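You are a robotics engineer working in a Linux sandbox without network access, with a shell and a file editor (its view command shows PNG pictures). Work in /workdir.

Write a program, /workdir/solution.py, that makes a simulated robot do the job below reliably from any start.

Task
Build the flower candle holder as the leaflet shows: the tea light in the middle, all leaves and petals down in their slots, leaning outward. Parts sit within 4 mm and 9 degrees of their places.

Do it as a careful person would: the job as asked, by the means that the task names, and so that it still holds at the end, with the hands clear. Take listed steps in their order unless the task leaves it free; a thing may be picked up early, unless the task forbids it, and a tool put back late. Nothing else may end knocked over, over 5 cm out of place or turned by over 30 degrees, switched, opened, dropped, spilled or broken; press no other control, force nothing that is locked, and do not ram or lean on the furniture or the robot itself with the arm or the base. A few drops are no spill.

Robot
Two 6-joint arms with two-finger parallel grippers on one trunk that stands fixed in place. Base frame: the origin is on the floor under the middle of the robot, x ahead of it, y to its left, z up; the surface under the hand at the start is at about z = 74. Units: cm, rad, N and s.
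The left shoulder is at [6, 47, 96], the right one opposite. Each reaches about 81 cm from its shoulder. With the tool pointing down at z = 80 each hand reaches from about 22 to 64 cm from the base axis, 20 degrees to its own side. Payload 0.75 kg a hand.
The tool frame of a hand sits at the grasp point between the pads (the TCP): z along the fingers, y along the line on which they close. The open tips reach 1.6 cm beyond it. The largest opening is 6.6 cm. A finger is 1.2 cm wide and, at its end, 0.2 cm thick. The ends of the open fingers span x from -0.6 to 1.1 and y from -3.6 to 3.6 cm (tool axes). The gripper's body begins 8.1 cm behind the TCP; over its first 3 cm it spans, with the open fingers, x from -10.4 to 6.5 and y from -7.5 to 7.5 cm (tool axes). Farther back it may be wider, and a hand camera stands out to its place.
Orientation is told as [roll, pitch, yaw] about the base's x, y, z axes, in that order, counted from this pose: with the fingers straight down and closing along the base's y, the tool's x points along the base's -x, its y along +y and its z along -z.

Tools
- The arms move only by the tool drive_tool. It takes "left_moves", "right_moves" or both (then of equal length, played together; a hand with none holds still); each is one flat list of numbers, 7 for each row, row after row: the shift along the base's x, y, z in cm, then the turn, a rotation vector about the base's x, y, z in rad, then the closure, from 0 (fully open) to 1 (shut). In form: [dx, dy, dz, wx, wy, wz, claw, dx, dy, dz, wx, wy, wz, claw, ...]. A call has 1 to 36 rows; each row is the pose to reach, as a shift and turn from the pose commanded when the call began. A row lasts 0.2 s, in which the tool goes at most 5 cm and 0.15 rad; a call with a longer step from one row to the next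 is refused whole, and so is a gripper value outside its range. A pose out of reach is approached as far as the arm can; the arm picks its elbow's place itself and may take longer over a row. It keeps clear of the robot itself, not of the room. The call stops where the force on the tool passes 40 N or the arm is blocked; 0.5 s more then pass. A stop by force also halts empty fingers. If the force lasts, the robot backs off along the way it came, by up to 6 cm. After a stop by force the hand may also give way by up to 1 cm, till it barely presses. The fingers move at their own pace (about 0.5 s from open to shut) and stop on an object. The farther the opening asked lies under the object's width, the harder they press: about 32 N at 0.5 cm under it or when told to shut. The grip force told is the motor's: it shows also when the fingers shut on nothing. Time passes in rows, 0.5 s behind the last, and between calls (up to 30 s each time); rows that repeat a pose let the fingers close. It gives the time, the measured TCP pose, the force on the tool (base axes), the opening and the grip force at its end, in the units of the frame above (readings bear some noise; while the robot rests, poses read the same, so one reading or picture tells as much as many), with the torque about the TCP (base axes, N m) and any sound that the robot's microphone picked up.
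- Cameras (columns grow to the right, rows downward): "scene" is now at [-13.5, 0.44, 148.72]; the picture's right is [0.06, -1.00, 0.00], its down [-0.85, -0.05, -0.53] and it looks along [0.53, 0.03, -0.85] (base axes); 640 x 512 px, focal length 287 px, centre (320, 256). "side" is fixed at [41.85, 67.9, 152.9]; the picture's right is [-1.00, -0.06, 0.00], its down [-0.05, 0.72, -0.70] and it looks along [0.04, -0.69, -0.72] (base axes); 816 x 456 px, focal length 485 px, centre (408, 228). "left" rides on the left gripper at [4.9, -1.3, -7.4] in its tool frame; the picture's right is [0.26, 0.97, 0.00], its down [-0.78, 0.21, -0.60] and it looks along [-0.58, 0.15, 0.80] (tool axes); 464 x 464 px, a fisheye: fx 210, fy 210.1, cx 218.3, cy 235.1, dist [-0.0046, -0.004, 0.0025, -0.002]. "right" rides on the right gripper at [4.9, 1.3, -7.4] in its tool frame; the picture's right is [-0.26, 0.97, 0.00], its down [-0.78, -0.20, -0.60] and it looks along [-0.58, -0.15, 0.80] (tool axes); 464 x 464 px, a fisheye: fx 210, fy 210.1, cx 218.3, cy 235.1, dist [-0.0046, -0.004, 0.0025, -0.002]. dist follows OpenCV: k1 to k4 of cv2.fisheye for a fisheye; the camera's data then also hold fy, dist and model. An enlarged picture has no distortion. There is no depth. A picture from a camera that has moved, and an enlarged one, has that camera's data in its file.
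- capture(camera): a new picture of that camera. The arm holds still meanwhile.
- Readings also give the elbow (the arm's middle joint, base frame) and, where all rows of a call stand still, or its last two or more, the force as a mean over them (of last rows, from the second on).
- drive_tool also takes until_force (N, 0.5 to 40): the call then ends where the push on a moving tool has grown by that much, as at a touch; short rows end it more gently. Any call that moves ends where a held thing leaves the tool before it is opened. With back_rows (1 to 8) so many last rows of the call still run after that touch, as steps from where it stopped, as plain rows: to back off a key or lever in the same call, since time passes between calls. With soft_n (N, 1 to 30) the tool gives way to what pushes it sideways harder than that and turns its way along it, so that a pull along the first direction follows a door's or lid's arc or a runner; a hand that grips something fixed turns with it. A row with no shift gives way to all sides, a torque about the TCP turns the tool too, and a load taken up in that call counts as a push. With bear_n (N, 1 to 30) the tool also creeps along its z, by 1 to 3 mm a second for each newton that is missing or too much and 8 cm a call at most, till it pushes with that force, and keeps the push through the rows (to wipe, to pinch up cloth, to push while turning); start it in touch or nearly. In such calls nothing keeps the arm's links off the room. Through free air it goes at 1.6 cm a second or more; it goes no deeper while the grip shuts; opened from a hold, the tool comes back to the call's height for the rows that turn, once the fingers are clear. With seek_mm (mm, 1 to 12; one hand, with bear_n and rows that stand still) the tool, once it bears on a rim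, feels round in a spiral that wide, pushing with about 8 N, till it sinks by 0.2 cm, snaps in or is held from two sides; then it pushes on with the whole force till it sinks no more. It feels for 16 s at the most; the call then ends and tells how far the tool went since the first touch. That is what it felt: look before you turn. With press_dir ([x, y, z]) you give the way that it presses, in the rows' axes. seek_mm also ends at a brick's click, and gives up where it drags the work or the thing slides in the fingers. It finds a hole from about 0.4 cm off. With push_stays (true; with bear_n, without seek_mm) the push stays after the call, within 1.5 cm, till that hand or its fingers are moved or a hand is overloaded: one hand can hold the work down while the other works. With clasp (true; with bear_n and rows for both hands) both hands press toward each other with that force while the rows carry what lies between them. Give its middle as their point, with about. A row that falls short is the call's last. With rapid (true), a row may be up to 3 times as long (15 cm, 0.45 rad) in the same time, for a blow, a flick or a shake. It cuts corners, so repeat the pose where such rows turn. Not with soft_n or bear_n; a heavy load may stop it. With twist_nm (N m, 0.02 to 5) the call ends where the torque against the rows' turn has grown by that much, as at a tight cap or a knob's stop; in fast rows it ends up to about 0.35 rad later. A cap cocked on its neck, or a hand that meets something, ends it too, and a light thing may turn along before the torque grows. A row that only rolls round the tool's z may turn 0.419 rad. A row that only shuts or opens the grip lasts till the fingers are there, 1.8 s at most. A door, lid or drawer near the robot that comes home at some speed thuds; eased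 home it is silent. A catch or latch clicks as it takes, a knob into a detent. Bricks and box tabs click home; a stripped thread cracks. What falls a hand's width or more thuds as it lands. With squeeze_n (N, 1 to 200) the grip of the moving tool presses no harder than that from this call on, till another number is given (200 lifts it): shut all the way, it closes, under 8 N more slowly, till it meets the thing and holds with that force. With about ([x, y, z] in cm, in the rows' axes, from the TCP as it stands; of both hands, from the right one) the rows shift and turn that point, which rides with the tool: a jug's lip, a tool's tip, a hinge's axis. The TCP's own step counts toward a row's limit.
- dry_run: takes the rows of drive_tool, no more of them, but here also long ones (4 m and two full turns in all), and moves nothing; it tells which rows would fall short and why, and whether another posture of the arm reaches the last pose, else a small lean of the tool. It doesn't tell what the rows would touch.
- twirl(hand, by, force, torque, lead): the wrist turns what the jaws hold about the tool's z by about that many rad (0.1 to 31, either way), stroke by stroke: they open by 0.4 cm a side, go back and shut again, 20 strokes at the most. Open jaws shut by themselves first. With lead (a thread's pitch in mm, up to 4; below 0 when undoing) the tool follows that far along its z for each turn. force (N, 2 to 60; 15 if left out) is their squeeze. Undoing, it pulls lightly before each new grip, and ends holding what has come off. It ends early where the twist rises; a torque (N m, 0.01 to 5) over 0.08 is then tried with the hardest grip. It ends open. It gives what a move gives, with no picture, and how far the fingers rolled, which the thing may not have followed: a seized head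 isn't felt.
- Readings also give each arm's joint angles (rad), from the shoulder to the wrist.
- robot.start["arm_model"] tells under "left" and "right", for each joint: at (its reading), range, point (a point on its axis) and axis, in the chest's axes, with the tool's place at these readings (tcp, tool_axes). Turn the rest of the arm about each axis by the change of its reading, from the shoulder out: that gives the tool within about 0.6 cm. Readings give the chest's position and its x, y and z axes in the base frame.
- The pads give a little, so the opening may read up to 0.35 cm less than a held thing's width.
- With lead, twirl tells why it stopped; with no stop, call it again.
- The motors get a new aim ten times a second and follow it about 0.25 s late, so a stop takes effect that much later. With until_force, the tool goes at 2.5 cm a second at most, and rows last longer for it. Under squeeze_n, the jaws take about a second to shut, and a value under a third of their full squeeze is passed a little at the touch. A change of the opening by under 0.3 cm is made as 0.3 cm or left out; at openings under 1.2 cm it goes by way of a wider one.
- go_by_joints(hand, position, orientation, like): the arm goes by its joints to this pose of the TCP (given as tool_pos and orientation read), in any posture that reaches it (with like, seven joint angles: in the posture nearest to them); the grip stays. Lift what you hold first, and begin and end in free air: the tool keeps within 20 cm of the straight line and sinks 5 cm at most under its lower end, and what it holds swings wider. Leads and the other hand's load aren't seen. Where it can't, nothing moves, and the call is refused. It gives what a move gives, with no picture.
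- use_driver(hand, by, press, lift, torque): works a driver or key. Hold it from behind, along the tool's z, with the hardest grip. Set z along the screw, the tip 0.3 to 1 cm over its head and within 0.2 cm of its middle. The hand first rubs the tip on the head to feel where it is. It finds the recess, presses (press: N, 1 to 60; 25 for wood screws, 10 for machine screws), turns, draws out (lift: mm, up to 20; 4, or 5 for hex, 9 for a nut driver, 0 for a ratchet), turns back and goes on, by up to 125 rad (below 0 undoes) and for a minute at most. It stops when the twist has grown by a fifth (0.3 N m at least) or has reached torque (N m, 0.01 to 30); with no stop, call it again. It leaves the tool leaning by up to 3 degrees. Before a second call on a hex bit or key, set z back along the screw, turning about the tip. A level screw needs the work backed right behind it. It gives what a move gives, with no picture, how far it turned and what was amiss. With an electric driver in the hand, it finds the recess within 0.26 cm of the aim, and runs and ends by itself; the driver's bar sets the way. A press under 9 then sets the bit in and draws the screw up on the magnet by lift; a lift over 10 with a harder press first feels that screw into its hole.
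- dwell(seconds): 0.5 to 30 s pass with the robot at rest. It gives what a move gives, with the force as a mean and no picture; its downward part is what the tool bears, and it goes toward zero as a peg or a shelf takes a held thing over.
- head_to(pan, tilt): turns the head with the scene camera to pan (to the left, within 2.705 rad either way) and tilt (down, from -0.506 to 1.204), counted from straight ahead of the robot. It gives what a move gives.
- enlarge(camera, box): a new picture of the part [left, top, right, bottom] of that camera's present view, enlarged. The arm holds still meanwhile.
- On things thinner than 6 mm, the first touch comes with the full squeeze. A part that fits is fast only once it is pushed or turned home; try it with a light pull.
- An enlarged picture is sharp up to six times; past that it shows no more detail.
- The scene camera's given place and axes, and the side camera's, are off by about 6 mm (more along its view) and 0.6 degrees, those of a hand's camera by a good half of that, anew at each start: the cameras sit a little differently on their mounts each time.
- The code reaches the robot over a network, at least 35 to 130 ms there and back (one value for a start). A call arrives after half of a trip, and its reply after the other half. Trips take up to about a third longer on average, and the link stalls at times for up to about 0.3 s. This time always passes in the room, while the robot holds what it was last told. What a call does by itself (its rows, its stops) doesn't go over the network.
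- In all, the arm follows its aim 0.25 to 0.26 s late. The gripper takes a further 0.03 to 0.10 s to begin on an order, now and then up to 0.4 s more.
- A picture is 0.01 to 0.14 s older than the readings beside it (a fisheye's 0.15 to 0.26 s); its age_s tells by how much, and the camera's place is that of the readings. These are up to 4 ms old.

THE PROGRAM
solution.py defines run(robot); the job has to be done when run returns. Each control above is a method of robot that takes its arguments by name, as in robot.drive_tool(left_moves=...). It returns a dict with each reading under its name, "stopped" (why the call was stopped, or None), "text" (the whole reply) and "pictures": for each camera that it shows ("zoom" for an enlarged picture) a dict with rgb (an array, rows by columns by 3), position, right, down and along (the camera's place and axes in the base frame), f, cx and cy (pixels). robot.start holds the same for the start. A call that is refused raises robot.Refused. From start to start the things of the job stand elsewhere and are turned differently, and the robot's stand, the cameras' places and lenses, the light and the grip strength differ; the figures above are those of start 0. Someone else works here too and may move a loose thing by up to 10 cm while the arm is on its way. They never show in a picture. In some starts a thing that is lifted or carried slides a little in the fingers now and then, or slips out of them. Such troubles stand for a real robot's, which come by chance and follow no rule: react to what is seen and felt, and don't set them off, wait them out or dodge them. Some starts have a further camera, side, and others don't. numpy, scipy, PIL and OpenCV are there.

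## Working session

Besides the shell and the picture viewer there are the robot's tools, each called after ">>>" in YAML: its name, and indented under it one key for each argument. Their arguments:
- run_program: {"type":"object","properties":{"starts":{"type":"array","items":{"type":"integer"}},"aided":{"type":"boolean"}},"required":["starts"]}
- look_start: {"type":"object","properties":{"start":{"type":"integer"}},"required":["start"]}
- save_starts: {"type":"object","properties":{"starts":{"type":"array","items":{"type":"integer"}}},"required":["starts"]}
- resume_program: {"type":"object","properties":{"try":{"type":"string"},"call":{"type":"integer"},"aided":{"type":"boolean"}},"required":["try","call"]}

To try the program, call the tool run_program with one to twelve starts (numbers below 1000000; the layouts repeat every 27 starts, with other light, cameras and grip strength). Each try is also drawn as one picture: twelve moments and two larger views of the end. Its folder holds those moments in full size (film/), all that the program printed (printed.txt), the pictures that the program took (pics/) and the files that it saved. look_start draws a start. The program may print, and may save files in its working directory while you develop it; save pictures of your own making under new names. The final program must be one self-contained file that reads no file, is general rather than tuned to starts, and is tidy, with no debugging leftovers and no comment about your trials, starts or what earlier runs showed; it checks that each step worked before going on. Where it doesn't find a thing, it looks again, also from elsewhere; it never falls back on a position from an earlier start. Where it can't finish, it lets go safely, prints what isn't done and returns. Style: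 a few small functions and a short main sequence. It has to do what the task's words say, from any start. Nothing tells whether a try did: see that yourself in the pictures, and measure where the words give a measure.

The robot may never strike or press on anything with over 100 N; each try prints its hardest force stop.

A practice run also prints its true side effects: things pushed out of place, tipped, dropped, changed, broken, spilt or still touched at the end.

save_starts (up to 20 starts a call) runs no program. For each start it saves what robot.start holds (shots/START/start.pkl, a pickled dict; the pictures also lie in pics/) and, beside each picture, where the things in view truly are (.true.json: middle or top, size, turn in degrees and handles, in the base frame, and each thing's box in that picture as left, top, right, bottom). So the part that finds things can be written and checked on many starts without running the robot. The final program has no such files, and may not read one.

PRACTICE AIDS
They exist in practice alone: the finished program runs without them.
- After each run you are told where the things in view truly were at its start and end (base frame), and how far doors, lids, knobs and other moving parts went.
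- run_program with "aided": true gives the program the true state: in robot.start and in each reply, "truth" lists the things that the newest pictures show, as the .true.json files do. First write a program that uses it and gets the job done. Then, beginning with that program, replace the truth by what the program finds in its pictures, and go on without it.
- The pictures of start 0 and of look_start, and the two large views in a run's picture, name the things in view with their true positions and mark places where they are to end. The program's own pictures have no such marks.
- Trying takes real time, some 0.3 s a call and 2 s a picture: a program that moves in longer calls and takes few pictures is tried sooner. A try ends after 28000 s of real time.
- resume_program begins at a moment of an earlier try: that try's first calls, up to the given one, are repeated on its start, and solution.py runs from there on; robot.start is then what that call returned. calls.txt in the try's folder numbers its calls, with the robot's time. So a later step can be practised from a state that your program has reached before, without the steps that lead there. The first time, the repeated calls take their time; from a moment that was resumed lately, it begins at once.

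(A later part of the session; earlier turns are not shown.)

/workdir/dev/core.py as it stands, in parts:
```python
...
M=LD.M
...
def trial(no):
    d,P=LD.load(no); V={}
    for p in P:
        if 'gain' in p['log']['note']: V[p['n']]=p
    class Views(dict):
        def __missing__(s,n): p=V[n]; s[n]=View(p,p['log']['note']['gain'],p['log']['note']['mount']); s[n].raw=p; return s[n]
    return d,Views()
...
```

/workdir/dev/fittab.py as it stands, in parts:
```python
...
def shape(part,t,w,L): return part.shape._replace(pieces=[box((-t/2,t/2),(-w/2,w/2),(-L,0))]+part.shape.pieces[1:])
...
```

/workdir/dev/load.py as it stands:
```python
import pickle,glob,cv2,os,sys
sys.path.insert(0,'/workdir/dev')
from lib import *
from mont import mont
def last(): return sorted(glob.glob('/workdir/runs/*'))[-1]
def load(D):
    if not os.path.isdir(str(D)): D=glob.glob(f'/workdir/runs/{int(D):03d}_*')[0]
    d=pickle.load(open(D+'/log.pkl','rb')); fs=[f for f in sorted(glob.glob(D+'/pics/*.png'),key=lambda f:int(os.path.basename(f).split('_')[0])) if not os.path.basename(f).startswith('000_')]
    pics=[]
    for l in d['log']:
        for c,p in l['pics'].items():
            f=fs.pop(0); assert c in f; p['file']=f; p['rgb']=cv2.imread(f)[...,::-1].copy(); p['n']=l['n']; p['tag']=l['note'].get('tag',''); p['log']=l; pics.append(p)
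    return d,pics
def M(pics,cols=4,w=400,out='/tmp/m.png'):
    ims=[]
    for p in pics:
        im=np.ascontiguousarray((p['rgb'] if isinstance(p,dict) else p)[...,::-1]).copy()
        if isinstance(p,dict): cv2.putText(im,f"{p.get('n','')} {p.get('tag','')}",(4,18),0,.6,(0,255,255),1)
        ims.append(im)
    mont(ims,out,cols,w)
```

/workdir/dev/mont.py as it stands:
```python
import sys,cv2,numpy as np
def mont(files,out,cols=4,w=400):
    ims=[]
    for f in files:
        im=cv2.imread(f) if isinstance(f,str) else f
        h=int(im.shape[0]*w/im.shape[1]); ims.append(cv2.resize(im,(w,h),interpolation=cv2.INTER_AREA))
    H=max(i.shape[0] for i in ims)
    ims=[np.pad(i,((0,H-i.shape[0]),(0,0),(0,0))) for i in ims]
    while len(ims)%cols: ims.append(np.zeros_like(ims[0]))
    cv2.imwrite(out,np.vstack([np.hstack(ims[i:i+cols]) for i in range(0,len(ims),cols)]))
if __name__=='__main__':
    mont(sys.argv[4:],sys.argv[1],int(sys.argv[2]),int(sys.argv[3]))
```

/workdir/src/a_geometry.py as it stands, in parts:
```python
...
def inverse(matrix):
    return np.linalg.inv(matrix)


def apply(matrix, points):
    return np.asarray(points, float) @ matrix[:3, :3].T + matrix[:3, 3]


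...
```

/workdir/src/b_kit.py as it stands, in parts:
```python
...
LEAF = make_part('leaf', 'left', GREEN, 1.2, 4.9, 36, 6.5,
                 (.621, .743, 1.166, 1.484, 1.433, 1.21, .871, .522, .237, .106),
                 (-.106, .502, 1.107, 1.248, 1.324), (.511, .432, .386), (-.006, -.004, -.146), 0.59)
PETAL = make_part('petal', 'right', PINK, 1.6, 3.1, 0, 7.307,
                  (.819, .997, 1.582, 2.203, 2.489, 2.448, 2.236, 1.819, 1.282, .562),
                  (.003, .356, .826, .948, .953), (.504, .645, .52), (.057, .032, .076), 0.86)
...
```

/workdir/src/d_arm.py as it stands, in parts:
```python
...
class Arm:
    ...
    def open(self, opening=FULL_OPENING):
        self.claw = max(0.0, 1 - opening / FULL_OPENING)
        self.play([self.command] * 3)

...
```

```bash
cd /workdir; cat src/d_arm.py src/e_find.py
```

```text
# ---------------------------------------------------------------- arms

UPPER_ARM, FOREARM, HAND = np.array([5.955, 0, 30.0]), 30.0, 19.98
CRANK = np.arctan2(UPPER_ARM[0], UPPER_ARM[2])
LOWEST = np.array([-3.05, -1.81, CRANK + 0.1, -3.05, 0.1, -3.05])
HIGHEST = np.array([3.05, 1.22, 3.1, 3.05, 2.19, 3.05])
USUAL_LAGS = np.array([(-3, -46, -14, -3, -3, -2), (3, -5, -3, 3, 3, 2)]) / 1000
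LAG_SPREAD = np.array([3, 12, 5, 1, 1, 1]) / 1000
FULL_OPENING, TRAVEL_HEIGHT = 6.6, 92.0
WIDE_BOX = [100, 45, 340, 285]


class Trouble(Exception):
    """A step did not work out."""


class Arm:
    """One arm with its gripper and hand camera; makes up for the sag and friction of its soft joints."""

    def __init__(self, robot, hand):
        self.robot, self.hand, self.reading = robot, hand, robot.start
        self.side = 1 if hand == 'left' else -1
        self.shoulder = np.add(robot.start['arm_model'][hand]['point'][1], robot.start['chest position'])
        self.lens = robot.start['pictures'][hand]
        self.command, self.lags, self.claw = self.angles, USUAL_LAGS.copy(), 0.0
        self.gain, self.mount = 1.0, np.zeros(3)

    @property
    def tool(self):
        turn = Rotation.from_euler('xyz', self.reading[self.hand + '_orientation']).as_matrix()
        return frame(turn @ DOWN, self.reading[self.hand + '_tool_pos'])

    @property
    def angles(self):
        return self.solve(self.tool)

    @property
    def opening(self):
        return self.reading[self.hand + '_width']

    def forward(self, q):
        return (upright(self.shoulder, q[0]) @ pose(turn=(0, q[1], 0)) @ pose(UPPER_ARM, (0, q[2], 0))
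                @ upright((0, 0, FOREARM), q[3]) @ pose(turn=(0, q[4], 0)) @ upright((0, 0, HAND), q[5]))

    def solve(self, tool):
        """Joint angles for a tool pose, elbow up; the arm comes out straight if the pose is too far."""
        x, y, z = tool[:3, 3] - HAND * tool[:3, 2] - self.shoulder
        upper = np.linalg.norm(UPPER_ARM)
        bend = np.arccos(min(1, (x * x + y * y + z * z - upper ** 2 - FOREARM ** 2) / (2 * upper * FOREARM)))
        lean = np.arctan2(np.hypot(x, y), z) - np.arctan2(FOREARM * np.sin(bend), upper + FOREARM * np.cos(bend))
        waist = np.arctan2(y, x)
        wrist = (pose(turn=(0, 0, waist)) @ pose(turn=(0, lean + bend, 0))).T[:3, :3] @ tool[:3, :3]
        return np.array([waist, lean - CRANK, bend + CRANK, np.arctan2(wrist[1, 2], wrist[0, 2]),
                         np.arccos(min(1, wrist[2, 2])), np.arctan2(wrist[2, 1], -wrist[2, 0])])

    def strain(self, tool):
        """How awkward a pose is: 0 if easy, about 1 near a limit, infinite beyond one."""
        q = self.solve(tool)
        room = np.minimum(q - LOWEST, HIGHEST - q)
        if room.min() < 0.02:
            return np.inf
        return np.sum(np.maximum(0, 1 - room / (0.1, 0.1, 0.6, 0.2, 0.4, 0.2)) ** 2) * 2

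    def play(self, path, **options):
        """Drives through a list of joint commands."""
        path = [np.clip(q, LOWEST, HIGHEST) for q in path]
        for first in range(0, len(path), 36):
            begin, rows = self.forward(self.command), []
            for q in path[first:first + 36]:
                tool = self.forward(q)
                rows += [*(tool - begin)[:3, 3], *turn_of(tool @ inverse(begin)), self.claw]
            self.reading = self.robot.drive_tool(**{self.hand + '_moves': [float(v) for v in rows]}, **options)
            self.command = q
            if self.reading['stopped']:
                self.command = self.angles
                raise Trouble(f"{self.hand} arm stopped: {self.reading['stopped']}")

    def line(self, start, end, pace):
        """Joint angles from start to end, with the tool's height changing evenly."""
        tools = [self.forward(q) for q in np.linspace(start, end, 13)]
        longest = max(max(np.linalg.norm((b - a)[:3, 3]) / pace, np.linalg.norm(turn_of(b @ inverse(a))) / 0.12)
                      for a, b in zip(tools, tools[1:]))
        path = np.linspace(start, end, int(longest * 12) + 2)
        for q, height in zip(path, np.linspace(tools[0][2, 3], tools[-1][2, 3], len(path))):
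            q[:3] = self.solve(raised(self.forward(q), height - self.forward(q)[2, 3]))[:3]
        return path

    def move_joints(self, q, pace=3.5, free=True):
        """Brings the joints to q, leading each by its lag. In free air it ends with their friction unloaded."""
        q = np.clip(q, LOWEST, HIGHEST)
        path, moving = self.line(self.angles, q, pace), np.abs(q - self.angles) > 0.0005
        way = (path[-1] > path[-2]).astype(int), np.arange(6)
        rest = q + self.lags.mean(0)
        self.play([np.where(moving, step + self.lags[way], rest) for step in (*path, q, q)] + [rest] * free)
        if free:
            self.lags[way] += 0.5 * moving * (q - self.angles).clip(-0.01, 0.01)
            self.lags = self.lags.clip(USUAL_LAGS - LAG_SPREAD, USUAL_LAGS + LAG_SPREAD)

    def move(self, tool, pace=3.5, free=True):
        if self.strain(tool) == np.inf:
            raise Trouble(f'{self.hand} arm cannot reach {tool[:3, 3].round(1)}')
        self.move_joints(self.solve(tool), pace, free)

    def lean(self, force):
        """Presses down about so many newtons harder, by the shoulder's spring."""
        self.play([self.command + (0, 0.01 * force * share, 0, 0, 0, 0) for share in (0.25, 0.5, 0.75, 1, 1)])

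    def wiggle(self):
        """Lets the hand circle outward by a few millimetres and back, under the same pressure."""
        turn = np.linspace(0, 7 * np.pi, 36)
        swing = np.sin(turn / 7) * np.exp(1j * turn)
        self.play([self.command + (0.007 * s.real, 0, 0, 0, 0.016 * s.imag, 0) for s in swing])

    def rise(self, height=TRAVEL_HEIGHT):
        """Straight up, as far as the arm's reach allows."""
        if self.tool[2, 3] < height - 1:
            self.move_joints(self.solve(raised(self.tool, height - self.tool[2, 3])), 2.5)

    def travel(self, tool):
        """Up, across and down to a pose."""
        self.rise()
        self.move_joints(self.solve(raised(tool, max(0, TRAVEL_HEIGHT - tool[2, 3]))))
        if tool[2, 3] < TRAVEL_HEIGHT:
            self.move(tool, 2.5)

    def park(self):
        rest = aim((30, 48 * self.side, 100), 0, 20)
        if np.linalg.norm((self.tool - rest)[:3, 3]) > 5:
            self.travel(rest)

    def open(self, opening=FULL_OPENING):
        self.claw = max(0.0, 1 - opening / FULL_OPENING)
        self.play([self.command] * 3)

    def shut(self, force):
        self.claw = 1.0
        self.play([self.command] * 6, squeeze_n=force)

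    def look(self, window=WIDE_BOX):
        return View(self.robot.enlarge(camera=self.hand, box=window)['pictures']['zoom'], self.gain, self.mount)

    def look_closely(self, view, point, half=32):
        """A narrow picture round a point of an earlier view."""
        x, y, z = apply(inverse(view.camera), point)
        scale = self.lens['f'] * np.arctan2(np.hypot(x, y), z) / np.hypot(x, y)
        u, v = np.clip((self.lens['cx'] + scale * x, self.lens['cy'] + scale * y), 60, 400)
        return self.look([int(u - half), int(v - half), int(u + half), int(v + half)])

    def calibrate(self):
        """Fixes the commanded pose, then finds the camera's colour cast and its place relative to the fingers."""
        spot = aim((38, 14 * self.side, 94), -30 * self.side, 15)
        self.reading = self.robot.go_by_joints(
            hand=self.hand, position=spot[:3, 3].tolist(),
            orientation=Rotation.from_matrix(spot[:3, :3] @ DOWN).as_euler('xyz').tolist())
        self.command = self.solve(spot)
        self.open()
        picture = self.robot.enlarge(camera=self.hand, box=[120, 120, 340, 340])['pictures']['zoom']
        self.gain = white_balance(View(picture))
        view = View(picture, self.gain)
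        seen, _ = fit([view], [fingertips(self.opening)], self.tool, (.1, .1, .1, .5, .5, .5),
                      (1.0, .8, .6, .4, .3, .2, .1, .05))
        self.mount = view.camera[:3, :3].T @ (self.tool - seen)[:3, 3]


# ---------------------------------------------------------------- finding things

CELL = 0.25
MAP = np.stack(np.meshgrid(np.arange(24, 80, CELL), np.arange(-52, 52, CELL), indexing='ij'), -1)
Survey = namedtuple('Survey', 'base light parts clutter')
TABLE_MIDDLE = np.array([42.0, 0.0, BASE_TOP])


def from_above(view, height):
    """The picture's colour classes on a map of the table at a given height."""
    return view.classes_at(np.dstack([MAP, np.full(MAP.shape[:2], height)]))


def share_in_ring(classes, colours, inner, outer):
    offsets = np.arange(-int(outer / CELL), int(outer / CELL) + 1) * CELL
    radius = np.hypot(offsets[:, None], offsets)
    ring = ((radius >= inner) & (radius <= outer)).astype(np.float32)
    return cv2.filter2D(np.isin(classes, colours).astype(np.float32), -1, ring / ring.sum())


def peak(scores, height, least, near, radius):
    scores = np.where(np.linalg.norm(MAP - near[:2], axis=2) < radius, scores, -np.inf)
    if scores.max() < least:
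        return None
    return np.r_[MAP[np.unravel_index(scores.argmax(), scores.shape)], height]


def spot_base(view, near, radius, least):
    top = from_above(view, BASE_TOP)
    scores = (share_in_ring(top, [CREAM, WAX], 0, BASE_RADIUS) - 2 * share_in_ring(top, [CLOTH], 0, BASE_RADIUS - 0.8)
              - 2 * share_in_ring(top, [CREAM], BASE_RADIUS + 0.7, BASE_RADIUS + 3))
    return peak(scores, BASE_TOP, least, near, radius)


def spot_light(view, height, near, radius, alone):
    top = from_above(view, height)
    scores = share_in_ring(top, [WAX], 0, LIGHT_RADIUS) - alone * share_in_ring(top, [CREAM, GREEN, PINK], 2.8, 4)
    return peak(scores, height, 0.35, near, radius)


def shows(view, part, where):
    return np.mean(view.classes_at(apply(where, part.blade)) == part.colour)


def spot_stock(view, part):
    """Poses of the parts of one kind that stand in their stand."""
    top = from_above(view, STAND_TOP)
    wood = cv2.morphologyEx((top == WOOD).astype(np.uint8), cv2.MORPH_OPEN, np.ones((3, 3), np.uint8))
    count, blobs = cv2.connectedComponents(cv2.dilate(wood, np.ones((9, 9), np.uint8)) | (top == part.colour))
    best = []
    for blob in range(1, count):
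        cells = MAP[(blobs == blob) & (wood == 1)]
        if len(cells) * CELL ** 2 < 60:
            continue
        middle, (length, width), angle = cv2.minAreaRect(cells.astype(np.float32))
        for turn in (0, 180):
            stand = upright((*middle, STAND_TOP), np.radians(angle + turn + 90 * (length > width)))
            places = [stand @ pose((*slot, 0), (0, np.radians(3), 0)) for slot in STAND_SLOTS]
            best = max(best, [place for place in places if shows(view, part, place) > 0.4],
                       key=lambda found: sum(shows(view, part, place) for place in found))
    return best


def survey(robot, flower):
    """Where things lie, roughly, as the head camera shows them."""
    picture = robot.enlarge(camera='scene', box=[150, 150, 490, 400])['pictures']['zoom']
    view = View(picture, white_balance(View(picture)))
    view.camera = pose(flower.head_error) @ view.camera
    if flower.filled[LIGHT.name]:
        light = spot_light(view, BASE_TOP + LIGHT.slots[0][2, 3], flower.pose[:3, 3], 16, False)
        base = None if light is None else np.r_[light[:2], BASE_TOP]
    else:
        light = spot_light(view, TABLE_TOP + LIGHT_HEIGHT, TABLE_MIDDLE, 32, True)
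        base = spot_base(view, TABLE_MIDDLE, 28, 0.1)
    stock = {part.name: spot_stock(view, part) for part in (LEAF, PETAL)}
    wood = cv2.morphologyEx((from_above(view, STAND_TOP) == WOOD).astype(np.uint8), cv2.MORPH_OPEN, np.ones((5, 5)))
    stands = MAP[::3, ::3][wood[::3, ::3] > 0]
    clutter = [np.c_[stands, np.full(len(stands), STAND_TOP)]] + [
        apply(place, np.vstack(part.shape.pieces)[::17]) for part in (LEAF, PETAL) for place in stock[part.name]]
    trace('survey', None, base=base, light=light, stock=[len(v) for v in stock.values()])
    return Survey(base, light, stock, np.vstack(clutter))


class Flower:
    """The base as last seen, and which of its seats are filled."""

    def __init__(self):
        self.pose, self.head_error = pose(TABLE_MIDDLE), np.zeros(3)
        self.filled = {part.name: set() for part in KIT}

    def empty(self, part):
        return [k for k in range(len(part.slots)) if k not in self.filled[part.name]]

    def seat(self, part, number):
        """A seat's pose for planning, level whatever the last picture's tilt."""
        return upright((*self.pose[:2, 3], BASE_TOP), heading(self.pose)) @ part.slots[number]

    def shapes(self):
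        return [RIM] + [slot_shape(part, self.empty(part)) for part in (LEAF, PETAL)]

    def evidence(self, view, where):
        """How well the empty and the filled slots show, were the base at a given pose."""
        return sum(shows(view, part, where @ slot) if k in self.filled[part.name] else
                   np.mean(view.classes_at(apply(where @ slot, slab(0.15, part.tab - 0.5, (0,)))) == DARK)
                   for part in (LEAF, PETAL) for k, slot in enumerate(part.slots))

    def find(self, view, radius):
        """Looks for the base within a radius of where it was, turned any way."""
        middle = spot_base(view, self.pose[:3, 3], radius, -0.1)
        if middle is None:
            raise Trouble('the base is not in view')
        found = upright(middle, heading(self.pose))
        found = fit([view], [RIM], found, (1, 1, 0.1, 3, 3, 1), (1.5, 1.2, 0.9, 0.6, 0.4, 0.2))[0]
        yaw = max(np.radians(range(-180, 180, 2)),
                  key=lambda turn: self.evidence(view, found @ pose(turn=(0, 0, turn))) - 0.5 * abs(turn))
        found, share = fit([view], self.shapes(), found @ pose(turn=(0, 0, yaw)), (2, 2, 4, 1, 1, 1),
                           (0.3, 0.2, 0.1, 0.05))
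        trace('base', found, share=share, moved=(found - self.pose)[:3, 3], yaw=np.degrees(yaw), view=view, shapes=self.shapes())
        if share < 0.4:
            raise Trouble('the base is not clearly seen')
        self.pose = found

    def track(self, views):
        slack = (1, 1, 1, 1, 1, 1)
        found = fit(views[:1], self.shapes(), self.pose, slack, (0.5, 0.3, 0.2, 0.1))[0]
        found, share = fit(views, self.shapes(), found, slack, (0.1, 0.05, 0.03), prior=self.pose)
        trace('  track', None, share=share, rel=inverse(self.pose) @ found, view=views[0], shapes=self.shapes(), pose=found)
        self.pose = found
```

```bash
cd /workdir; cat src/f_pick.py src/g_base.py src/h_place.py; cat dev/mk.sh dev/dbg.py
```

```text
# ---------------------------------------------------------------- taking parts

GRIP_DEPTH, PAD_MIDDLE = 0.75, 0.25
GRIPS = list(itertools.product((10, 14, 18, 22, 26, 30, 34, 38), (0, -8, 8, -15, 15), (0, -7, 7, -14, 14)))


def grip_pose(part, pitch, roll, twist):
    """The tool's pose in a part's frame, with the pads on the blade's edges where it is widest."""
    return aim(part.waist, 0, pitch, roll, twist) @ pose((-PAD_MIDDLE, 0, -GRIP_DEPTH))


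def best_grip(arm, part, source, target):
    """Cost and pose of the easiest grip with which a part gets from one place to another."""
    best = np.inf, None
    for cost, grip in sorted(((p - 22) ** 2 / 100 + r * r / 80 + t * t / 150, (p, r, t)) for p, r, t in GRIPS):
        if cost >= best[0]:
            break
        hold = grip_pose(part, *grip)
        for place, height in itertools.product((source, target), (0, 6)):
            if cost < best[0]:
                cost += arm.strain(raised(place, height) @ hold) / 2
        if cost < best[0]:
            best = cost, hold
    return best


def see_standing(arm, part, guess, radius):
    """The pose of a part that stands in a slot, and the view that shows it."""
    view, blade = arm.look(), part.shape._replace(pieces=part.shape.pieces[1:])
    start = slide_onto(view, blade, guess, radius)
    reaches = (0.8, 0.6, 0.4, 0.3, 0.2, 0.1, 0.05) if radius > 1 else (0.3, 0.2, 0.1, 0.05)
    where, share = fit([view], [blade], start, (.5, .5, 1, 3, 3, 3), reaches, part.waist, lowest=0.3)
    trace('stand', where, share=share, moved=(where - guess)[:3, 3], view=view, shapes=[blade])
    if share < 0.45:
        raise Trouble(f'the {part.name} is not where it was')
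    return where


def see_held(part, guess, views, lowest=-np.inf):
    """The pose of a held part; nothing of it below the height 'lowest' is expected to show."""
    slack = (1, 3, 1, .2, .2, .2)
    where = fit(views[:1], [part.shape], guess, slack, (0.4, 0.3, 0.2, 0.1), part.waist, lowest=lowest)[0]
    where, share = fit(views, [part.shape], where, slack, (0.1, 0.05, 0.03), part.waist, guess, lowest)
    trace('  held', None, share=share, rel=inverse(guess @ pose(part.waist)) @ where @ pose(part.waist), view=views[0], shapes=[part.shape], pose=where)
    return where


def take_part(arm, part, source, target):
    """Draws a part out of its stand; returns the tool's pose in the part's frame."""
    hold = best_grip(arm, part, source, target)[1]
    arm.open()
    arm.travel(raised(source, 7) @ hold)
    source = see_standing(arm, part, source, 5)
    hold = best_grip(arm, part, source, target)[1]
    arm.move(raised(source, 3) @ hold)
    source = see_standing(arm, part, source, 1)
    arm.move(source @ hold, 1)
    source = see_standing(arm, part, source, 0.6)
    arm.move(source @ hold, 1)
    trace('grip', inverse(source @ hold) @ arm.tool)
    arm.shut(30)
    trace('shut', None, width=arm.opening)
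    hold = inverse(source) @ arm.tool
    arm.move(raised(arm.tool, 3), 0.5)
    return hold


# ---------------------------------------------------------------- base and tea light

FINGERTIP = np.array([0.3, 0.0, 1.58])
WORKING_REACH = 56.0


def clearance(tool, opening, points):
    """The least distance between the gripper and some points."""
    local = apply(inverse(tool), points)
    blocks = [((-0.8, 1.1), opening / 2 + 0.6, (0.5, 1.6)), ((-1.2, 1.3), opening / 2 + 1.5, (-1.5, 0.5)),
              ((-2.5, 2.5), opening / 2 + 4.0, (-8.1, -1.5)), ((-10.4, 6.5), 7.5, (-20.0, -8.1))]
    return min(np.linalg.norm(local - local.clip((x[0], -y, z[0]), (x[1], y, z[1])), axis=1).min()
               for x, y, z in blocks)


def bearing(arm, place):
    return np.degrees(np.arctan2(*(place - arm.shoulder)[1::-1]))


def tip_at(place, azimuth, pitch):
    """The tool's pose with the middle of its fingertips at a place."""
    return aim(place, azimuth, pitch) @ pose(-FINGERTIP)


def easiest_touch(arm, place, opening, obstacles):
    """Cost, azimuth and pitch of the easiest way to bring the fingertips to a place."""
    options = []
    for turn, pitch in itertools.product(range(-90, 91, 15), range(6, 46, 3)):
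        tool = tip_at(place, bearing(arm, place) + turn, pitch)
        cost = arm.strain(tool) + arm.strain(raised(tool, 6)) + (pitch / 15) ** 2 + (turn / 90) ** 2
        if cost < np.inf:
            cost += 4 * max(0, 2 - clearance(tool, opening, obstacles)) ** 2
        options.append((cost, bearing(arm, place) + turn, pitch))
    return min(options)


def work_spot(arms, base, obstacles):
    """A free place for the base that both arms reach well."""
    def cost(spot):
        way = np.linspace(base[:2], spot[:2], 12)[1:]
        gaps = np.linalg.norm(way[:, None] - obstacles[:, :2], axis=2).min(1) - BASE_RADIUS
        reach = max(np.linalg.norm((spot - arm.shoulder)[:2]) for arm in arms)
        return (max(0, reach - WORKING_REACH + 1.5) + 0.1 * np.linalg.norm(spot - base)
                + 3 * max(0, 1 - gaps.min()) + max(0, 5 - gaps[-1]))

    return min(box(np.arange(30, 40), np.arange(-8, 9), base[2:]), key=cost)


def drag_base(arm, arms, flower, scene):
    """Pulls the base to where both arms reach it, with the shut fingertips in its middle."""
    _, azimuth, pitch = easiest_touch(arm, scene.base, 0, scene.clutter)
    arm.open()
    arm.travel(tip_at(scene.base + (0, 0, 8), azimuth, pitch))
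    flower.pose = pose(scene.base)
    flower.find(arm.look(), 12)
    base = flower.pose[:3, 3]
    flower.head_error += (base - scene.base) * (1, 1, 0)
    obstacles = scene.clutter + (base - scene.base)
    _, azimuth, pitch = easiest_touch(arm, base, 0, obstacles)
    arm.move(tip_at(base + (0, 0, 2.5), azimuth, pitch), 2)
    flower.find(arm.look(), 3)
    base = flower.pose[:3, 3]
    spot = work_spot(arms, base, obstacles)
    trace('drag', None, base=base, spot=spot, azimuth=azimuth, pitch=pitch)
    arm.open(1.0)
    arm.move(tip_at(base + (0, 0, 0.8), azimuth, pitch), 1)
    steps = int(np.linalg.norm(spot - base) / 3) + 2
    for share in np.linspace(0, 1, steps + 1):
        place = base + (spot - base) * (1 + 1.2 / np.linalg.norm(spot - base)) * share - (0, 0, HOLE_DEPTH + 1.0)
        arm.move_joints(arm.solve(tip_at(place, azimuth, pitch + (min(pitch, 15) - pitch) * share)), 0.7, free=False)
        trace('  at', None, tip=apply(arm.tool, FINGERTIP), force=arm.reading[arm.hand + '_force'])
    arm.move(raised(arm.tool, 3), 1)
    flower.pose = upright(spot, heading(flower.pose))


def see_light(view, guess, radius):
    """The pose of the tea light's top."""
    start = slide_onto(view, LIGHT.shape, guess, radius)
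    where, share = fit([view], [LIGHT.shape], start, (5, 5, 0.1, 3, 3, 3), (0.5, 0.3, 0.2, 0.1, 0.05))
    trace('light', where, share=share, moved=(where - guess)[:3, 3], view=view, shapes=[LIGHT.shape])
    if share < 0.45:
        raise Trouble('the tea light is not where it was')
    return where


def take_light(arm, scene):
    """Picks the tea light up by its upper half; returns the tool's pose in the frame of its top."""
    obstacles = np.vstack([scene.clutter, scene.base + circle(BASE_RADIUS, 0)])
    _, azimuth, pitch = easiest_touch(arm, scene.light - (0, 0, 0.6), 5.4, obstacles)
    trace('take light', None, azimuth=azimuth, pitch=pitch)
    grip = tip_at((0, 0, 0.5 * np.sin(np.radians(pitch)) - 0.8), 0, pitch)
    light = upright(scene.light, np.radians(azimuth))
    arm.open(5.6)
    arm.travel(raised(light, 8) @ grip)
    for height, radius in ((3, 5), (0.6, 1), (0, 0.5)):
        light = see_light(arm.look(), light, radius)
        arm.move(raised(light, height) @ grip, 1)
    arm.shut(25)
    trace('shut', None, width=arm.opening)
    hold = inverse(light) @ arm.tool
    arm.move(raised(arm.tool, 3), 1)
    return hold



# ---------------------------------------------------------------- putting things in

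class Placing:
    """A held thing on its way into its seat, both followed by the hand's camera."""

    def __init__(self, arm, flower, part, hold, number):
        self.arm, self.flower, self.part, self.hold, self.slot = arm, flower, part, hold, part.slots[number]
        if part is LIGHT:
            self.slot = upright((0, 0, 0), np.radians(bearing(arm, flower.pose[:3, 3])) - heading(flower.pose)) @ self.slot
        arm.travel(raised(flower.seat(part, number) @ inverse(part.slots[number]) @ self.slot, part.depth + 5) @ hold)
        view = arm.look()
        self.hold = inverse(see_held(part, self.held, [view])) @ arm.tool
        view.classes[cv2.dilate(outline(view, part.shape, self.held)[2], np.ones((3, 3))) > 0] = UNSEEN
        flower.find(view, 4)

    @property
    def held(self):
        return self.arm.tool @ inverse(self.hold)

    @property
    def offset(self):
        """The held thing's pose relative to its seat."""
        return inverse(self.flower.pose @ self.slot) @ self.held

    def look(self):
        views = [self.arm.look()]
        views.append(self.arm.look_closely(views[0], apply(self.held, (0, 0, -0.8))))
        self.flower.track(views)
        lowest = 0.1 - (inverse(self.flower.pose) @ self.held)[2, 3]
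        self.hold = inverse(see_held(self.part, self.held, views, lowest)) @ self.arm.tool
        trace('OFFSET', self.offset, end=apply(self.offset, (0, 0, -self.part.depth - self.slot[2, 3])))

    def go(self, height, pace, free=True):
        """Brings the thing to a height above its seat.

        The wrist's true tilt is not quite the read one, so the base looks tilted while the arm's shifts stay level.
        """
        goal = self.flower.pose @ self.slot @ pose((0, 0, height))
        shift = (goal - self.held)[:3, 3]
        drift = pose(np.cross(np.cross(self.flower.pose[:3, 2], (0, 0, 1)), shift))
        self.flower.pose = drift @ self.flower.pose
        self.arm.move(drift @ goal @ self.hold, pace, free)

    def has_entered(self):
        self.look()
        return self.offset[2, 3] < self.part.depth - 0.3

    def enter(self):
        """Feels for the seat with a light touch, till the thing's lower end is in."""
        self.go(self.part.depth + 1.5, 1)
        self.look()
        for _ in range(6):
            self.go(self.part.depth + 0.7, 0.5)
            self.look()
            self.go(self.part.depth - 0.4, 0.3, free=False)
            self.arm.lean(0.6)
            if self.has_entered():
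                return
            trace('wiggle')
            self.arm.wiggle()
            if self.has_entered():
                return
            self.arm.move(raised(self.arm.tool, 0.6), 0.5)
        raise Trouble(f'the {self.part.name} does not go in')

    def push_home(self):
        for force in (1, 2.5, 4, 6):
            trace('push', None, force=force)
            self.go(0, 0.3, free=False)
            self.arm.lean(force)
            if force > 2:
                self.arm.wiggle()
            self.look()
            if self.offset[2, 3] < 0.12:
                return

    def release(self):
        self.arm.move_joints(self.arm.angles)
        self.arm.open(self.part.width + 1.2)
        self.arm.move(self.arm.tool @ pose((0, 0, -4)), 1)
        view = self.arm.look()
        self.flower.track([view])
        seat = self.flower.pose @ self.slot
        trace('SEATED', inverse(seat) @ (see_light(view, seat, 0.5) if self.part is LIGHT else see_standing(self.arm, self.part, seat, 0.5)))


def put_in(arm, flower, part, hold, number):
    placing = Placing(arm, flower, part, hold, number)
    placing.enter()
    placing.push_home()
    placing.release()
    flower.filled[part.name].add(number)


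def run(robot):
    left, right = arms = Arm(robot, 'left'), Arm(robot, 'right')
    flower = Flower()
    robot.head_to(pan=0, tilt=0.9)
    for arm in arms:
        arm.calibrate()
        arm.park()
    scene = survey(robot, flower)
    hold = take_light(left, scene)
    left.park()
    drag_base(right, arms, flower, scene)
    right.park()
    scene = survey(robot, flower)
    put_in(left, flower, LIGHT, hold, 0)
    for part, arm in zip((LEAF, PETAL), arms):
        for _ in range(5):
            for each in arms:
                each.park()
            scene = survey(robot, flower)
            numbers = flower.empty(part)
            costs = np.array([[min(99, best_grip(arm, part, source, flower.seat(part, k))[0]) for k in numbers]
                              for source in scene.parts[part.name]])
            source, slot = min(zip(*linear_sum_assignment(costs)), key=lambda pair: scene.parts[part.name][pair[0]][0, 3])
            trace('=====', None, part=part.name, cost=costs[source, slot], number=numbers[slot])
            hold = take_part(arm, part, scene.parts[part.name][source], flower.seat(part, numbers[slot]))
            put_in(arm, flower, part, hold, numbers[slot])
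    right.park()
#!/bin/sh
# usage: mk.sh [experiment.py]  -> debug build
cd /workdir; cat src/[a-z]_*.py $(for f in "$@"; do echo dev/$f; done) dev/dbg.py > solution.py; python -m py_compile solution.py

import pickle, time, traceback
np.set_printoptions(precision=2,suppress=True,linewidth=200)
OUT=open('trace.txt','w'); LOG=[]; NOTES=[]; PIC=[0]
class Spy:
    def __init__(s,robot): s.r=robot; s.start=robot.start; s.Refused=robot.Refused
    def __getattr__(s,name):
        def f(**k):
            r=getattr(s.r,name)(**k)
            LOG.append(dict(n=len(LOG)+1,call=name,args=k,reply={a:b for a,b in r.items() if a!='pictures'},pics={c:{a:b for a,b in p.items() if a!='rgb'} for c,p in r['pictures'].items()},note={}))
            odd=[a for a in r if 'reach' in a or 'short' in a]
            if odd or r.get('stopped'): print(len(LOG),'!!',odd,r.get('stopped'))
            return r
        return f
_vi=View.__init__
def _init(s,picture,gain=1.0,mount=(0,0,0)):
    _vi(s,picture,gain,mount); s.n=len(LOG)
    if LOG: LOG[-1]['note'].update(gain=gain,mount=mount)
View.__init__=_init
_pl=Arm.play
def _play(s,path,*a,**k):
    q0=s.angles
    try: _pl(s,path,*a,**k)
    finally: LOG[-1]['note'].update(hand=s.hand,cmd=s.command.copy(),q=s.angles,q0=q0,tool=s.tool)
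Arm.play=_play
def trace(tag,G=None,view=None,shapes=None,**k):
    f=lambda v:(f"{v[:3,3]} {np.degrees(turn_of(v)).round(1)}" if getattr(v,'shape',0)==(4,4) else f'{v:.2f}' if isinstance(v,float) else str(v))
    print(len(LOG),tag,'' if G is None else f(G),*[f'{a}={f(v)}' for a,v in k.items() if a!='pose'],file=OUT,flush=True)
    NOTES.append(dict(n=len(LOG),tag=tag,G=G,view=getattr(view,'n',None),shapes=shapes and [tuple(x) for x in shapes],**k))
_run=run
def run(robot):
    try: _run(Spy(robot))
    except Exception: print(''.join(l for l in traceback.format_exc().splitlines(True) if '^^' not in l)[-600:])
    finally:
        print('calls',len(LOG),'pictures',sum(len(l['pics']) for l in LOG),'clock',[l['reply'].get('clock') for l in LOG if 'clock' in l['reply']][-1:],'cpu',round(time.process_time()))
        pickle.dump(dict(start={a:b for a,b in robot.start.items() if a!='pictures'},log=LOG,notes=NOTES),open('log.pkl','wb'))
```

```bash
cd /workdir; ls runs | tail -8; ls runs/020_start2 runs/020_start2/film; cat dev/core.py dev/show.py dev/summ.py; grep -n -E "=====|grip|shut|SEATED|  held" runs/020_start2/trace.txt | cut -c1-170 | head -90
```

```text
017_start1
017_start2
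018_start4
019_start0
020_start0
020_start1
020_start2
020_start3
runs/020_start2:
calls.txt
film
film.png
log.pkl
pics
printed.txt
solution.py
trace.txt

runs/020_start2/film:
00_0s.png
01_21s.png
02_48s.png
03_67s.png
04_90s.png
05_110s.png
06_142s.png
07_169s.png
08_207s.png
09_244s.png
10_306s.png
11_359s.png
import load as LD, pickle, glob, sys, os, time
for f in sorted(glob.glob('/workdir/src/[a-z]_*.py')): exec(compile(open(f).read(),f,'exec'))
np.set_printoptions(precision=3,suppress=True,linewidth=170)
M=LD.M
PAL=np.array([[255,0,0],[0,0,0],[90,90,90],[0,0,255],[255,255,255],[160,80,0],[255,255,0],[0,200,0],[255,0,200]],np.uint8)
def draw(view,items,k=2,reach=.1):
    im=cv2.resize(np.clip(view.rgb,0,255).astype(np.uint8),None,fx=k,fy=k)
    for shapes,G in items:
        for sh in shapes:
            X,n,_=outline(view,sh,G)
            for u in view.project(apply(G,X)): cv2.circle(im,tuple(((u+.5)*k-.5).round().astype(int)),1,(255,0,0),-1)
            X,n,e,_=match_edges(view,sh,G,reach)
            for u in e: cv2.circle(im,tuple(((u+.5)*k-.5).round().astype(int)),1,(0,255,255),-1)
    return im
def pe(G): return f"{G[:3,3].round(3)} {np.degrees(turn_of(G)).round(1)}"
def trial(no):
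    d,P=LD.load(no); V={}
    for p in P:
        if 'gain' in p['log']['note']: V[p['n']]=p
    class Views(dict):
        def __missing__(s,n): p=V[n]; s[n]=View(p,p['log']['note']['gain'],p['log']['note']['mount']); s[n].raw=p; return s[n]
    return d,Views()
def trace(*a,**k): pass
# show.py run n1 n2 ... (c suffix: classes too)
from core import *
d,V=trial(sys.argv[1] if not sys.argv[1].isdigit() else int(sys.argv[1])); out=[]
for a in sys.argv[2:]:
    n=int(a.rstrip('cr')); v=V[n]
    N=[x for x in d['notes'] if x['view'] in(n,n-1) and x['shapes'] and (x['view']==n or v.focal>600)] if 'r' not in a else []
    im=draw(v,[([Shape(*s) for s in x['shapes']],x.get('pose',x['G'])) for x in N],reach=.05); cv2.putText(im,str(n),(5,30),0,1,(255,255,0),2); out.append(im)
    if 'c' in a: out.append(cv2.resize(PAL[v.classes],None,fx=2,fy=2,interpolation=0))
k=min(len(out),4 if len(out)>6 or len(out)==4 else 3); M(out,k,min(560,1600//k))
# summ.py RUN : one line per part
import glob,sys,re
for D in sorted(glob.glob(f'/workdir/runs/{int(sys.argv[1]):03d}_*')):
    L=open(D+'/trace.txt').read().splitlines(); print(D.split('/')[-1]); cur=''
    for l in L:
        n,tag=l.split()[:2]
        if tag=='=====': cur+=' | '+n+':'
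        elif tag=='wiggle': cur+='w'
        elif tag=='push': cur+='p'
        elif tag=='OFFSET': cur+='.'
        elif tag=='SEATED': cur+='S'
        elif tag=='TROUBLE': cur+=f' <{n} {l.split("why=")[-1]}> '
    print('  ',cur)
6:20 shut  width=3.69
19:46   held  share=0.97 rel=[ 0.14 -0.1  -0.18] [-0.5 -0.9  0. ]
22:49   held  share=0.94 rel=[-0.02 -0.04  0.13] [ 0.3  0.8 -0. ]
25:52   held  share=0.90 rel=[-0.03  0.02  0.03] [ 0.1 -0.2  0.1]
28:56   held  share=0.78 rel=[0.02 0.03 0.01] [ 0.2 -9.5 -0. ]
32:60   held  share=0.75 rel=[-0.04 -0.05  0.04] [-0.3  1.   0.1]
36:64 SEATED [ 0.04 -0.01 -0.07] [-0.5 -0.9  0. ]
38:67 =====  part=leaf cost=0.00 number=0
42:76 grip [0.12 0.12 0.04] [ 0.1  0.  -0.2]
43:77 shut  width=2.67
44:82   held  share=0.87 rel=[-0.19  0.02  0.25] [-2.1  0.4 -0.5]
47:85   held  share=0.95 rel=[ 0.  0. -0.] [-0.4  0.5 -0.2]
50:88   held  share=0.96 rel=[-0.02 -0.01  0.  ] [ 0.   0.  -0.2]
53:92   held  share=0.99 rel=[0.04 0.01 0.01] [-0.2  1.1 -0. ]
57:96   held  share=0.98 rel=[-0.01 -0.01  0.03] [0.2 0.9 0.2]
61:101 SEATED [ 0.19  0.02 -0.2 ] [ 0.1  0.3 -0.8]
63:104 =====  part=leaf cost=0.07 number=1
67:113 grip [0.09 0.13 0.07] [-0.1  0.1 -0.2]
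68:114 shut  width=2.67
69:120   held  share=0.71 rel=[-0.09  0.03  0.06] [-2.1  2.   0.6]
72:123   held  share=0.89 rel=[-0.19 -0.    0.25] [-0.7 -0.  -1.7]
75:126   held  share=0.78 rel=[ 0.01 -0.03  0.  ] [-0.   0.2 -0.1]
78:130   held  share=0.84 rel=[ 0.01 -0.01 -0.03] [-0.   0.  -0.3]
82:134   held  share=0.88 rel=[-0.01  0.03  0.02] [-0.4  3.1 -0.2]
86:139 SEATED [ 0.21  0.07 -0.16] [ 0.1  0.3 -0.5]
88:143 =====  part=leaf cost=0.18 number=2
92:152 grip [0.03 0.02 0.05] [-0.   0.3 -0.2]
93:153 shut  width=2.61
94:158   held  share=0.87 rel=[-0.35 -0.1   0.32] [ 0.5 -1.3  0. ]
97:161   held  share=0.98 rel=[-0.04  0.03  0.08] [ 0.2 -0.1  0.1]
100:164   held  share=0.90 rel=[-0.01 -0.   -0.02] [-0.   0.1 -0.1]
103:168   held  share=0.93 rel=[ 0.01 -0.   -0.01] [ 0.   0.2 -0.1]
107:172   held  share=0.97 rel=[-0.01 -0.01  0.02] [-0.   0.3 -0.1]
111:177 SEATED [ 0.17 -0.04 -0.14] [ 0.1  0.3 -0.3]
113:180 =====  part=leaf cost=0.00 number=3
117:189 grip [ 0.17 -0.03  0.01] [-0.2  0.2  0.1]
118:190 shut  width=2.79
119:195   held  share=0.94 rel=[-0.06  0.02  0.22] [-4.4  2.7 -0.8]
122:198   held  share=0.96 rel=[-0.   -0.03  0.02] [-0.8  0.2 -0.8]
125:201   held  share=0.98 rel=[-0.02 -0.    0.03] [-0.  0. -0.]
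128:205   held  share=0.92 rel=[-0.05  0.02 -0.02] [ 0.1 -0.2  0.2]
132:209   held  share=0.91 rel=[ 0.08  0.01 -0.01] [-0.2  0.3 -0.3]
136:214 SEATED [ 0.15  0.03 -0.14] [ 0.1  0.4 -0.7]
138:217 =====  part=leaf cost=0.00 number=4
142:226 grip [0.07 0.01 0.01] [0.1 0.2 0. ]
143:227 shut  width=2.70
```

View /workdir/start0/pics/000_scene.png

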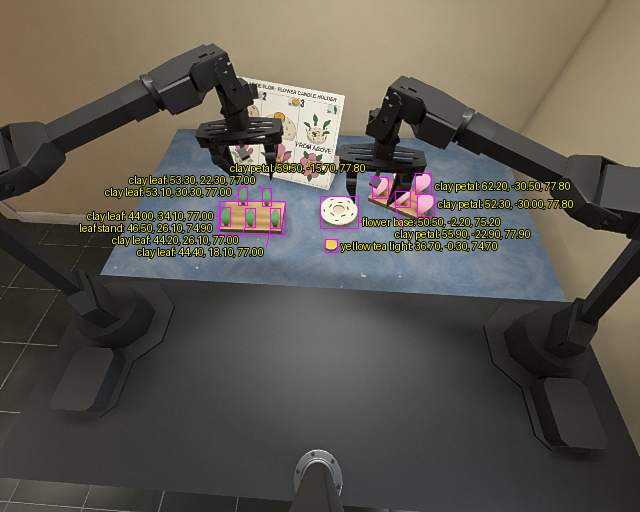

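```bash
cd /workdir/dev; cat load.py; cat > grips.py <<'E'
from core import *
for D in sys.argv[1:]:
    d=pickle.load(open(D+'/log.pkl','rb')); L=d['log']; N=d['notes']
    print(D)
    for i,x in enumerate(N):
        if x['tag']=='shut':
            n=x['n']; h=L[n-1]['note']['hand']
            w=[];k=n-1
            while k<len(L):
                r=L[k]['reply']
                if h+'_width' in r:
                    mv=L[k]['args'].get(h+'_moves')
                    if mv and mv[-1]<.99: break
                    w.append(r[h+'_width'])
                k+=1
            H=[y for y in N[i:] if y['tag']=='  held' and y['n']<=k]
            part=[y['part'] for y in N[:i] if y['tag']=='=====']
            if not part: print('  light',w[:8],w[-1]); continue
            P=LEAF if part[-1]=='leaf' else PETAL
            s=''
            if H:
                y=H[0]; T=[l['note']['tool'] for l in L[:y['n']] if l['note'].get('hand')==h][-1]
                R=inverse(T)@y['pose']
                s=f"waist in tool {apply(R,P.waist).round(2)} yaxis {R[:3,1].round(2)} share {y['share']:.2f}"
            print('  ',n,w[:7],w[-1],'F',L[n-1]['reply'][h+'_finger_force'],s)
E
python grips.py ../runs/01[6-9]* ../runs/020*
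```

```text
import pickle,glob,cv2,os,sys
sys.path.insert(0,'/workdir/dev')
from lib import *
from mont import mont
def last(): return sorted(glob.glob('/workdir/runs/*'))[-1]
def load(D):
    if not os.path.isdir(str(D)): D=glob.glob(f'/workdir/runs/{int(D):03d}_*')[0]
    d=pickle.load(open(D+'/log.pkl','rb')); fs=[f for f in sorted(glob.glob(D+'/pics/*.png'),key=lambda f:int(os.path.basename(f).split('_')[0])) if not os.path.basename(f).startswith('000_')]
    pics=[]
    for l in d['log']:
        for c,p in l['pics'].items():
            f=fs.pop(0); assert c in f; p['file']=f; p['rgb']=cv2.imread(f)[...,::-1].copy(); p['n']=l['n']; p['tag']=l['note'].get('tag',''); p['log']=l; pics.append(p)
    return d,pics
def M(pics,cols=4,w=400,out='/tmp/m.png'):
    ims=[]
    for p in pics:
        im=np.ascontiguousarray((p['rgb'] if isinstance(p,dict) else p)[...,::-1]).copy()
        if isinstance(p,dict): cv2.putText(im,f"{p.get('n','')} {p.get('tag','')}",(4,18),0,.6,(0,255,255),1)
        ims.append(im)
    mont(ims,out,cols,w)
../runs/016_start1
../runs/016_start2
../runs/016_start3
../runs/017_start1
../runs/017_start2
../runs/018_start4
../runs/019_start0
  light [3.69, 3.69, 3.69, 3.69, 3.69, 3.69, 3.69, 3.69] 3.69
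   101 [2.78, 2.78, 2.78, 2.78, 2.78, 2.78, 2.78] 2.78 F 32.2 waist in tool [0.36 0.03 0.82] yaxis [-0.02  1.   -0.04] share 0.40
   138 [2.78, 2.78, 2.78, 2.78, 2.78, 2.78, 2.78] 2.78 F 32.2 waist in tool [ 0.12 -0.04  0.73] yaxis [ 0.    1.   -0.05] share 0.79
   175 [2.78, 2.78, 2.78, 2.78, 2.78, 2.78, 2.78] 2.78 F 31.9 waist in tool [ 0.2  -0.07  0.7 ] yaxis [-0.    1.   -0.02] share 0.59
   212 [2.78, 2.78, 2.78, 2.78, 2.78] 2.78 F 31.8 waist in tool [0.25 0.02 0.7 ] yaxis [-0.    1.   -0.03] share 0.59
../runs/020_start0
  light [3.69, 3.69, 3.69, 3.69, 3.69, 3.69, 3.69, 3.69] 3.69
   77 [2.78, 2.78, 2.78, 2.78, 2.78, 2.78, 2.78] 2.78 F 31.3 waist in tool [0.49 0.02 0.68] yaxis [-0.02  1.   -0.04] share 0.82
   114 [2.78, 2.78, 2.78, 2.78, 2.78, 2.78, 2.78] 2.78 F 32.1 waist in tool [ 0.33 -0.01  0.7 ] yaxis [-0.01  1.   -0.07] share 0.97
   151 [2.78, 2.78, 2.78, 2.78, 2.78, 2.78, 2.78] 2.78 F 31.2 waist in tool [ 0.34 -0.05  0.83] yaxis [-0.    1.   -0.06] share 0.95
   188 [2.78, 2.78, 2.78, 2.76, 0.39, 0.39, 0.39] 0.39 F 31.8 waist in tool [ 0.3  -0.02  0.8 ] yaxis [-0.  1. -0.] share 0.00
../runs/020_start1
../runs/020_start2
  light [3.69, 3.69, 3.69, 3.69, 3.69, 3.69, 3.69, 3.69] 3.69
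   77 [2.67, 2.67, 2.67, 2.67, 2.67, 2.67, 2.64] 2.67 F 33.1 waist in tool [ 0.26 -0.06  0.44] yaxis [-0.    1.    0.03] share 0.87
   114 [2.67, 2.67, 2.67, 2.64, 2.64, 2.64, 2.64] 2.64 F 32.5 waist in tool [ 0.24 -0.06  0.62] yaxis [0.02 1.   0.03] share 0.71
   153 [2.61, 2.61, 2.61, 2.61, 2.61, 2.61, 2.61] 2.61 F 33.2 waist in tool [ 0.53 -0.02  0.32] yaxis [-0.    1.   -0.01] share 0.87
   190 [2.79, 2.73, 2.73, 2.73, 2.73, 2.73, 2.73] 2.7 F 32.1 waist in tool [0.04 0.04 0.53] yaxis [0.02 1.   0.08] share 0.94
   227 [2.7, 2.64, 2.61, 0.21, 0.0] 0.0 F 32.9 
../runs/020_start3
  light [3.68, 3.68, 3.68, 0.0] 0.0
```

```bash
cd /workdir/dev; cat crop.py | head -20; cat > /tmp/a.py <<'E'
import sys; sys.path.insert(0,'/workdir/dev')
from core import *
out=[]
for D,ns in (('020_start0',(75,82,149,156)),('020_start2',(75,82,151,158))):
    d,V=trial('/workdir/runs/'+D)
    have=[l['n'] for l in d['log'] if l['pics']]
    for n in ns:
        n=min(have,key=lambda k:abs(k-n))
        im=np.clip(V[n].rgb,0,255).astype(np.uint8); im=(255*(im/255.)**.6).astype(np.uint8)
        h,w=im.shape[:2]; im=im[int(.35*h):,int(.18*w):int(.83*w)]
        im=cv2.resize(im,None,fx=2,fy=2); cv2.putText(im,f'{D} {n}',(5,20),0,.6,(255,255,0),2); out.append(im)
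M(out,4,420)
E
python /tmp/a.py
```

```text
# crop.py run x0 y0 size n1 n2 ...
from core import *
d,V=trial(sys.argv[1] if not sys.argv[1].isdigit() else int(sys.argv[1])); out=[]; x,y,w=map(int,sys.argv[2:5]); k=3
for a in sys.argv[5:]:
    n=int(a.rstrip('cr')); v=V[n]
    N=[t for t in d['notes'] if t['view']==n and t['shapes']] if 'r' not in a else []
    im=draw(v,[([Shape(*s) for s in t['shapes']],t.get('pose',t['G'])) for t in N],k,reach=.05)[y*k:(y+w)*k,x*k:(x+w)*k].copy(); cv2.putText(im,str(n),(5,30),0,1,(255,255,0),2); out.append(im)
    if 'c' in a: out.append(cv2.resize(PAL[v.classes],None,fx=k,fy=k,interpolation=0)[y*k:(y+w)*k,x*k:(x+w)*k])
k=min(len(out),4); M(out,k,400)
```

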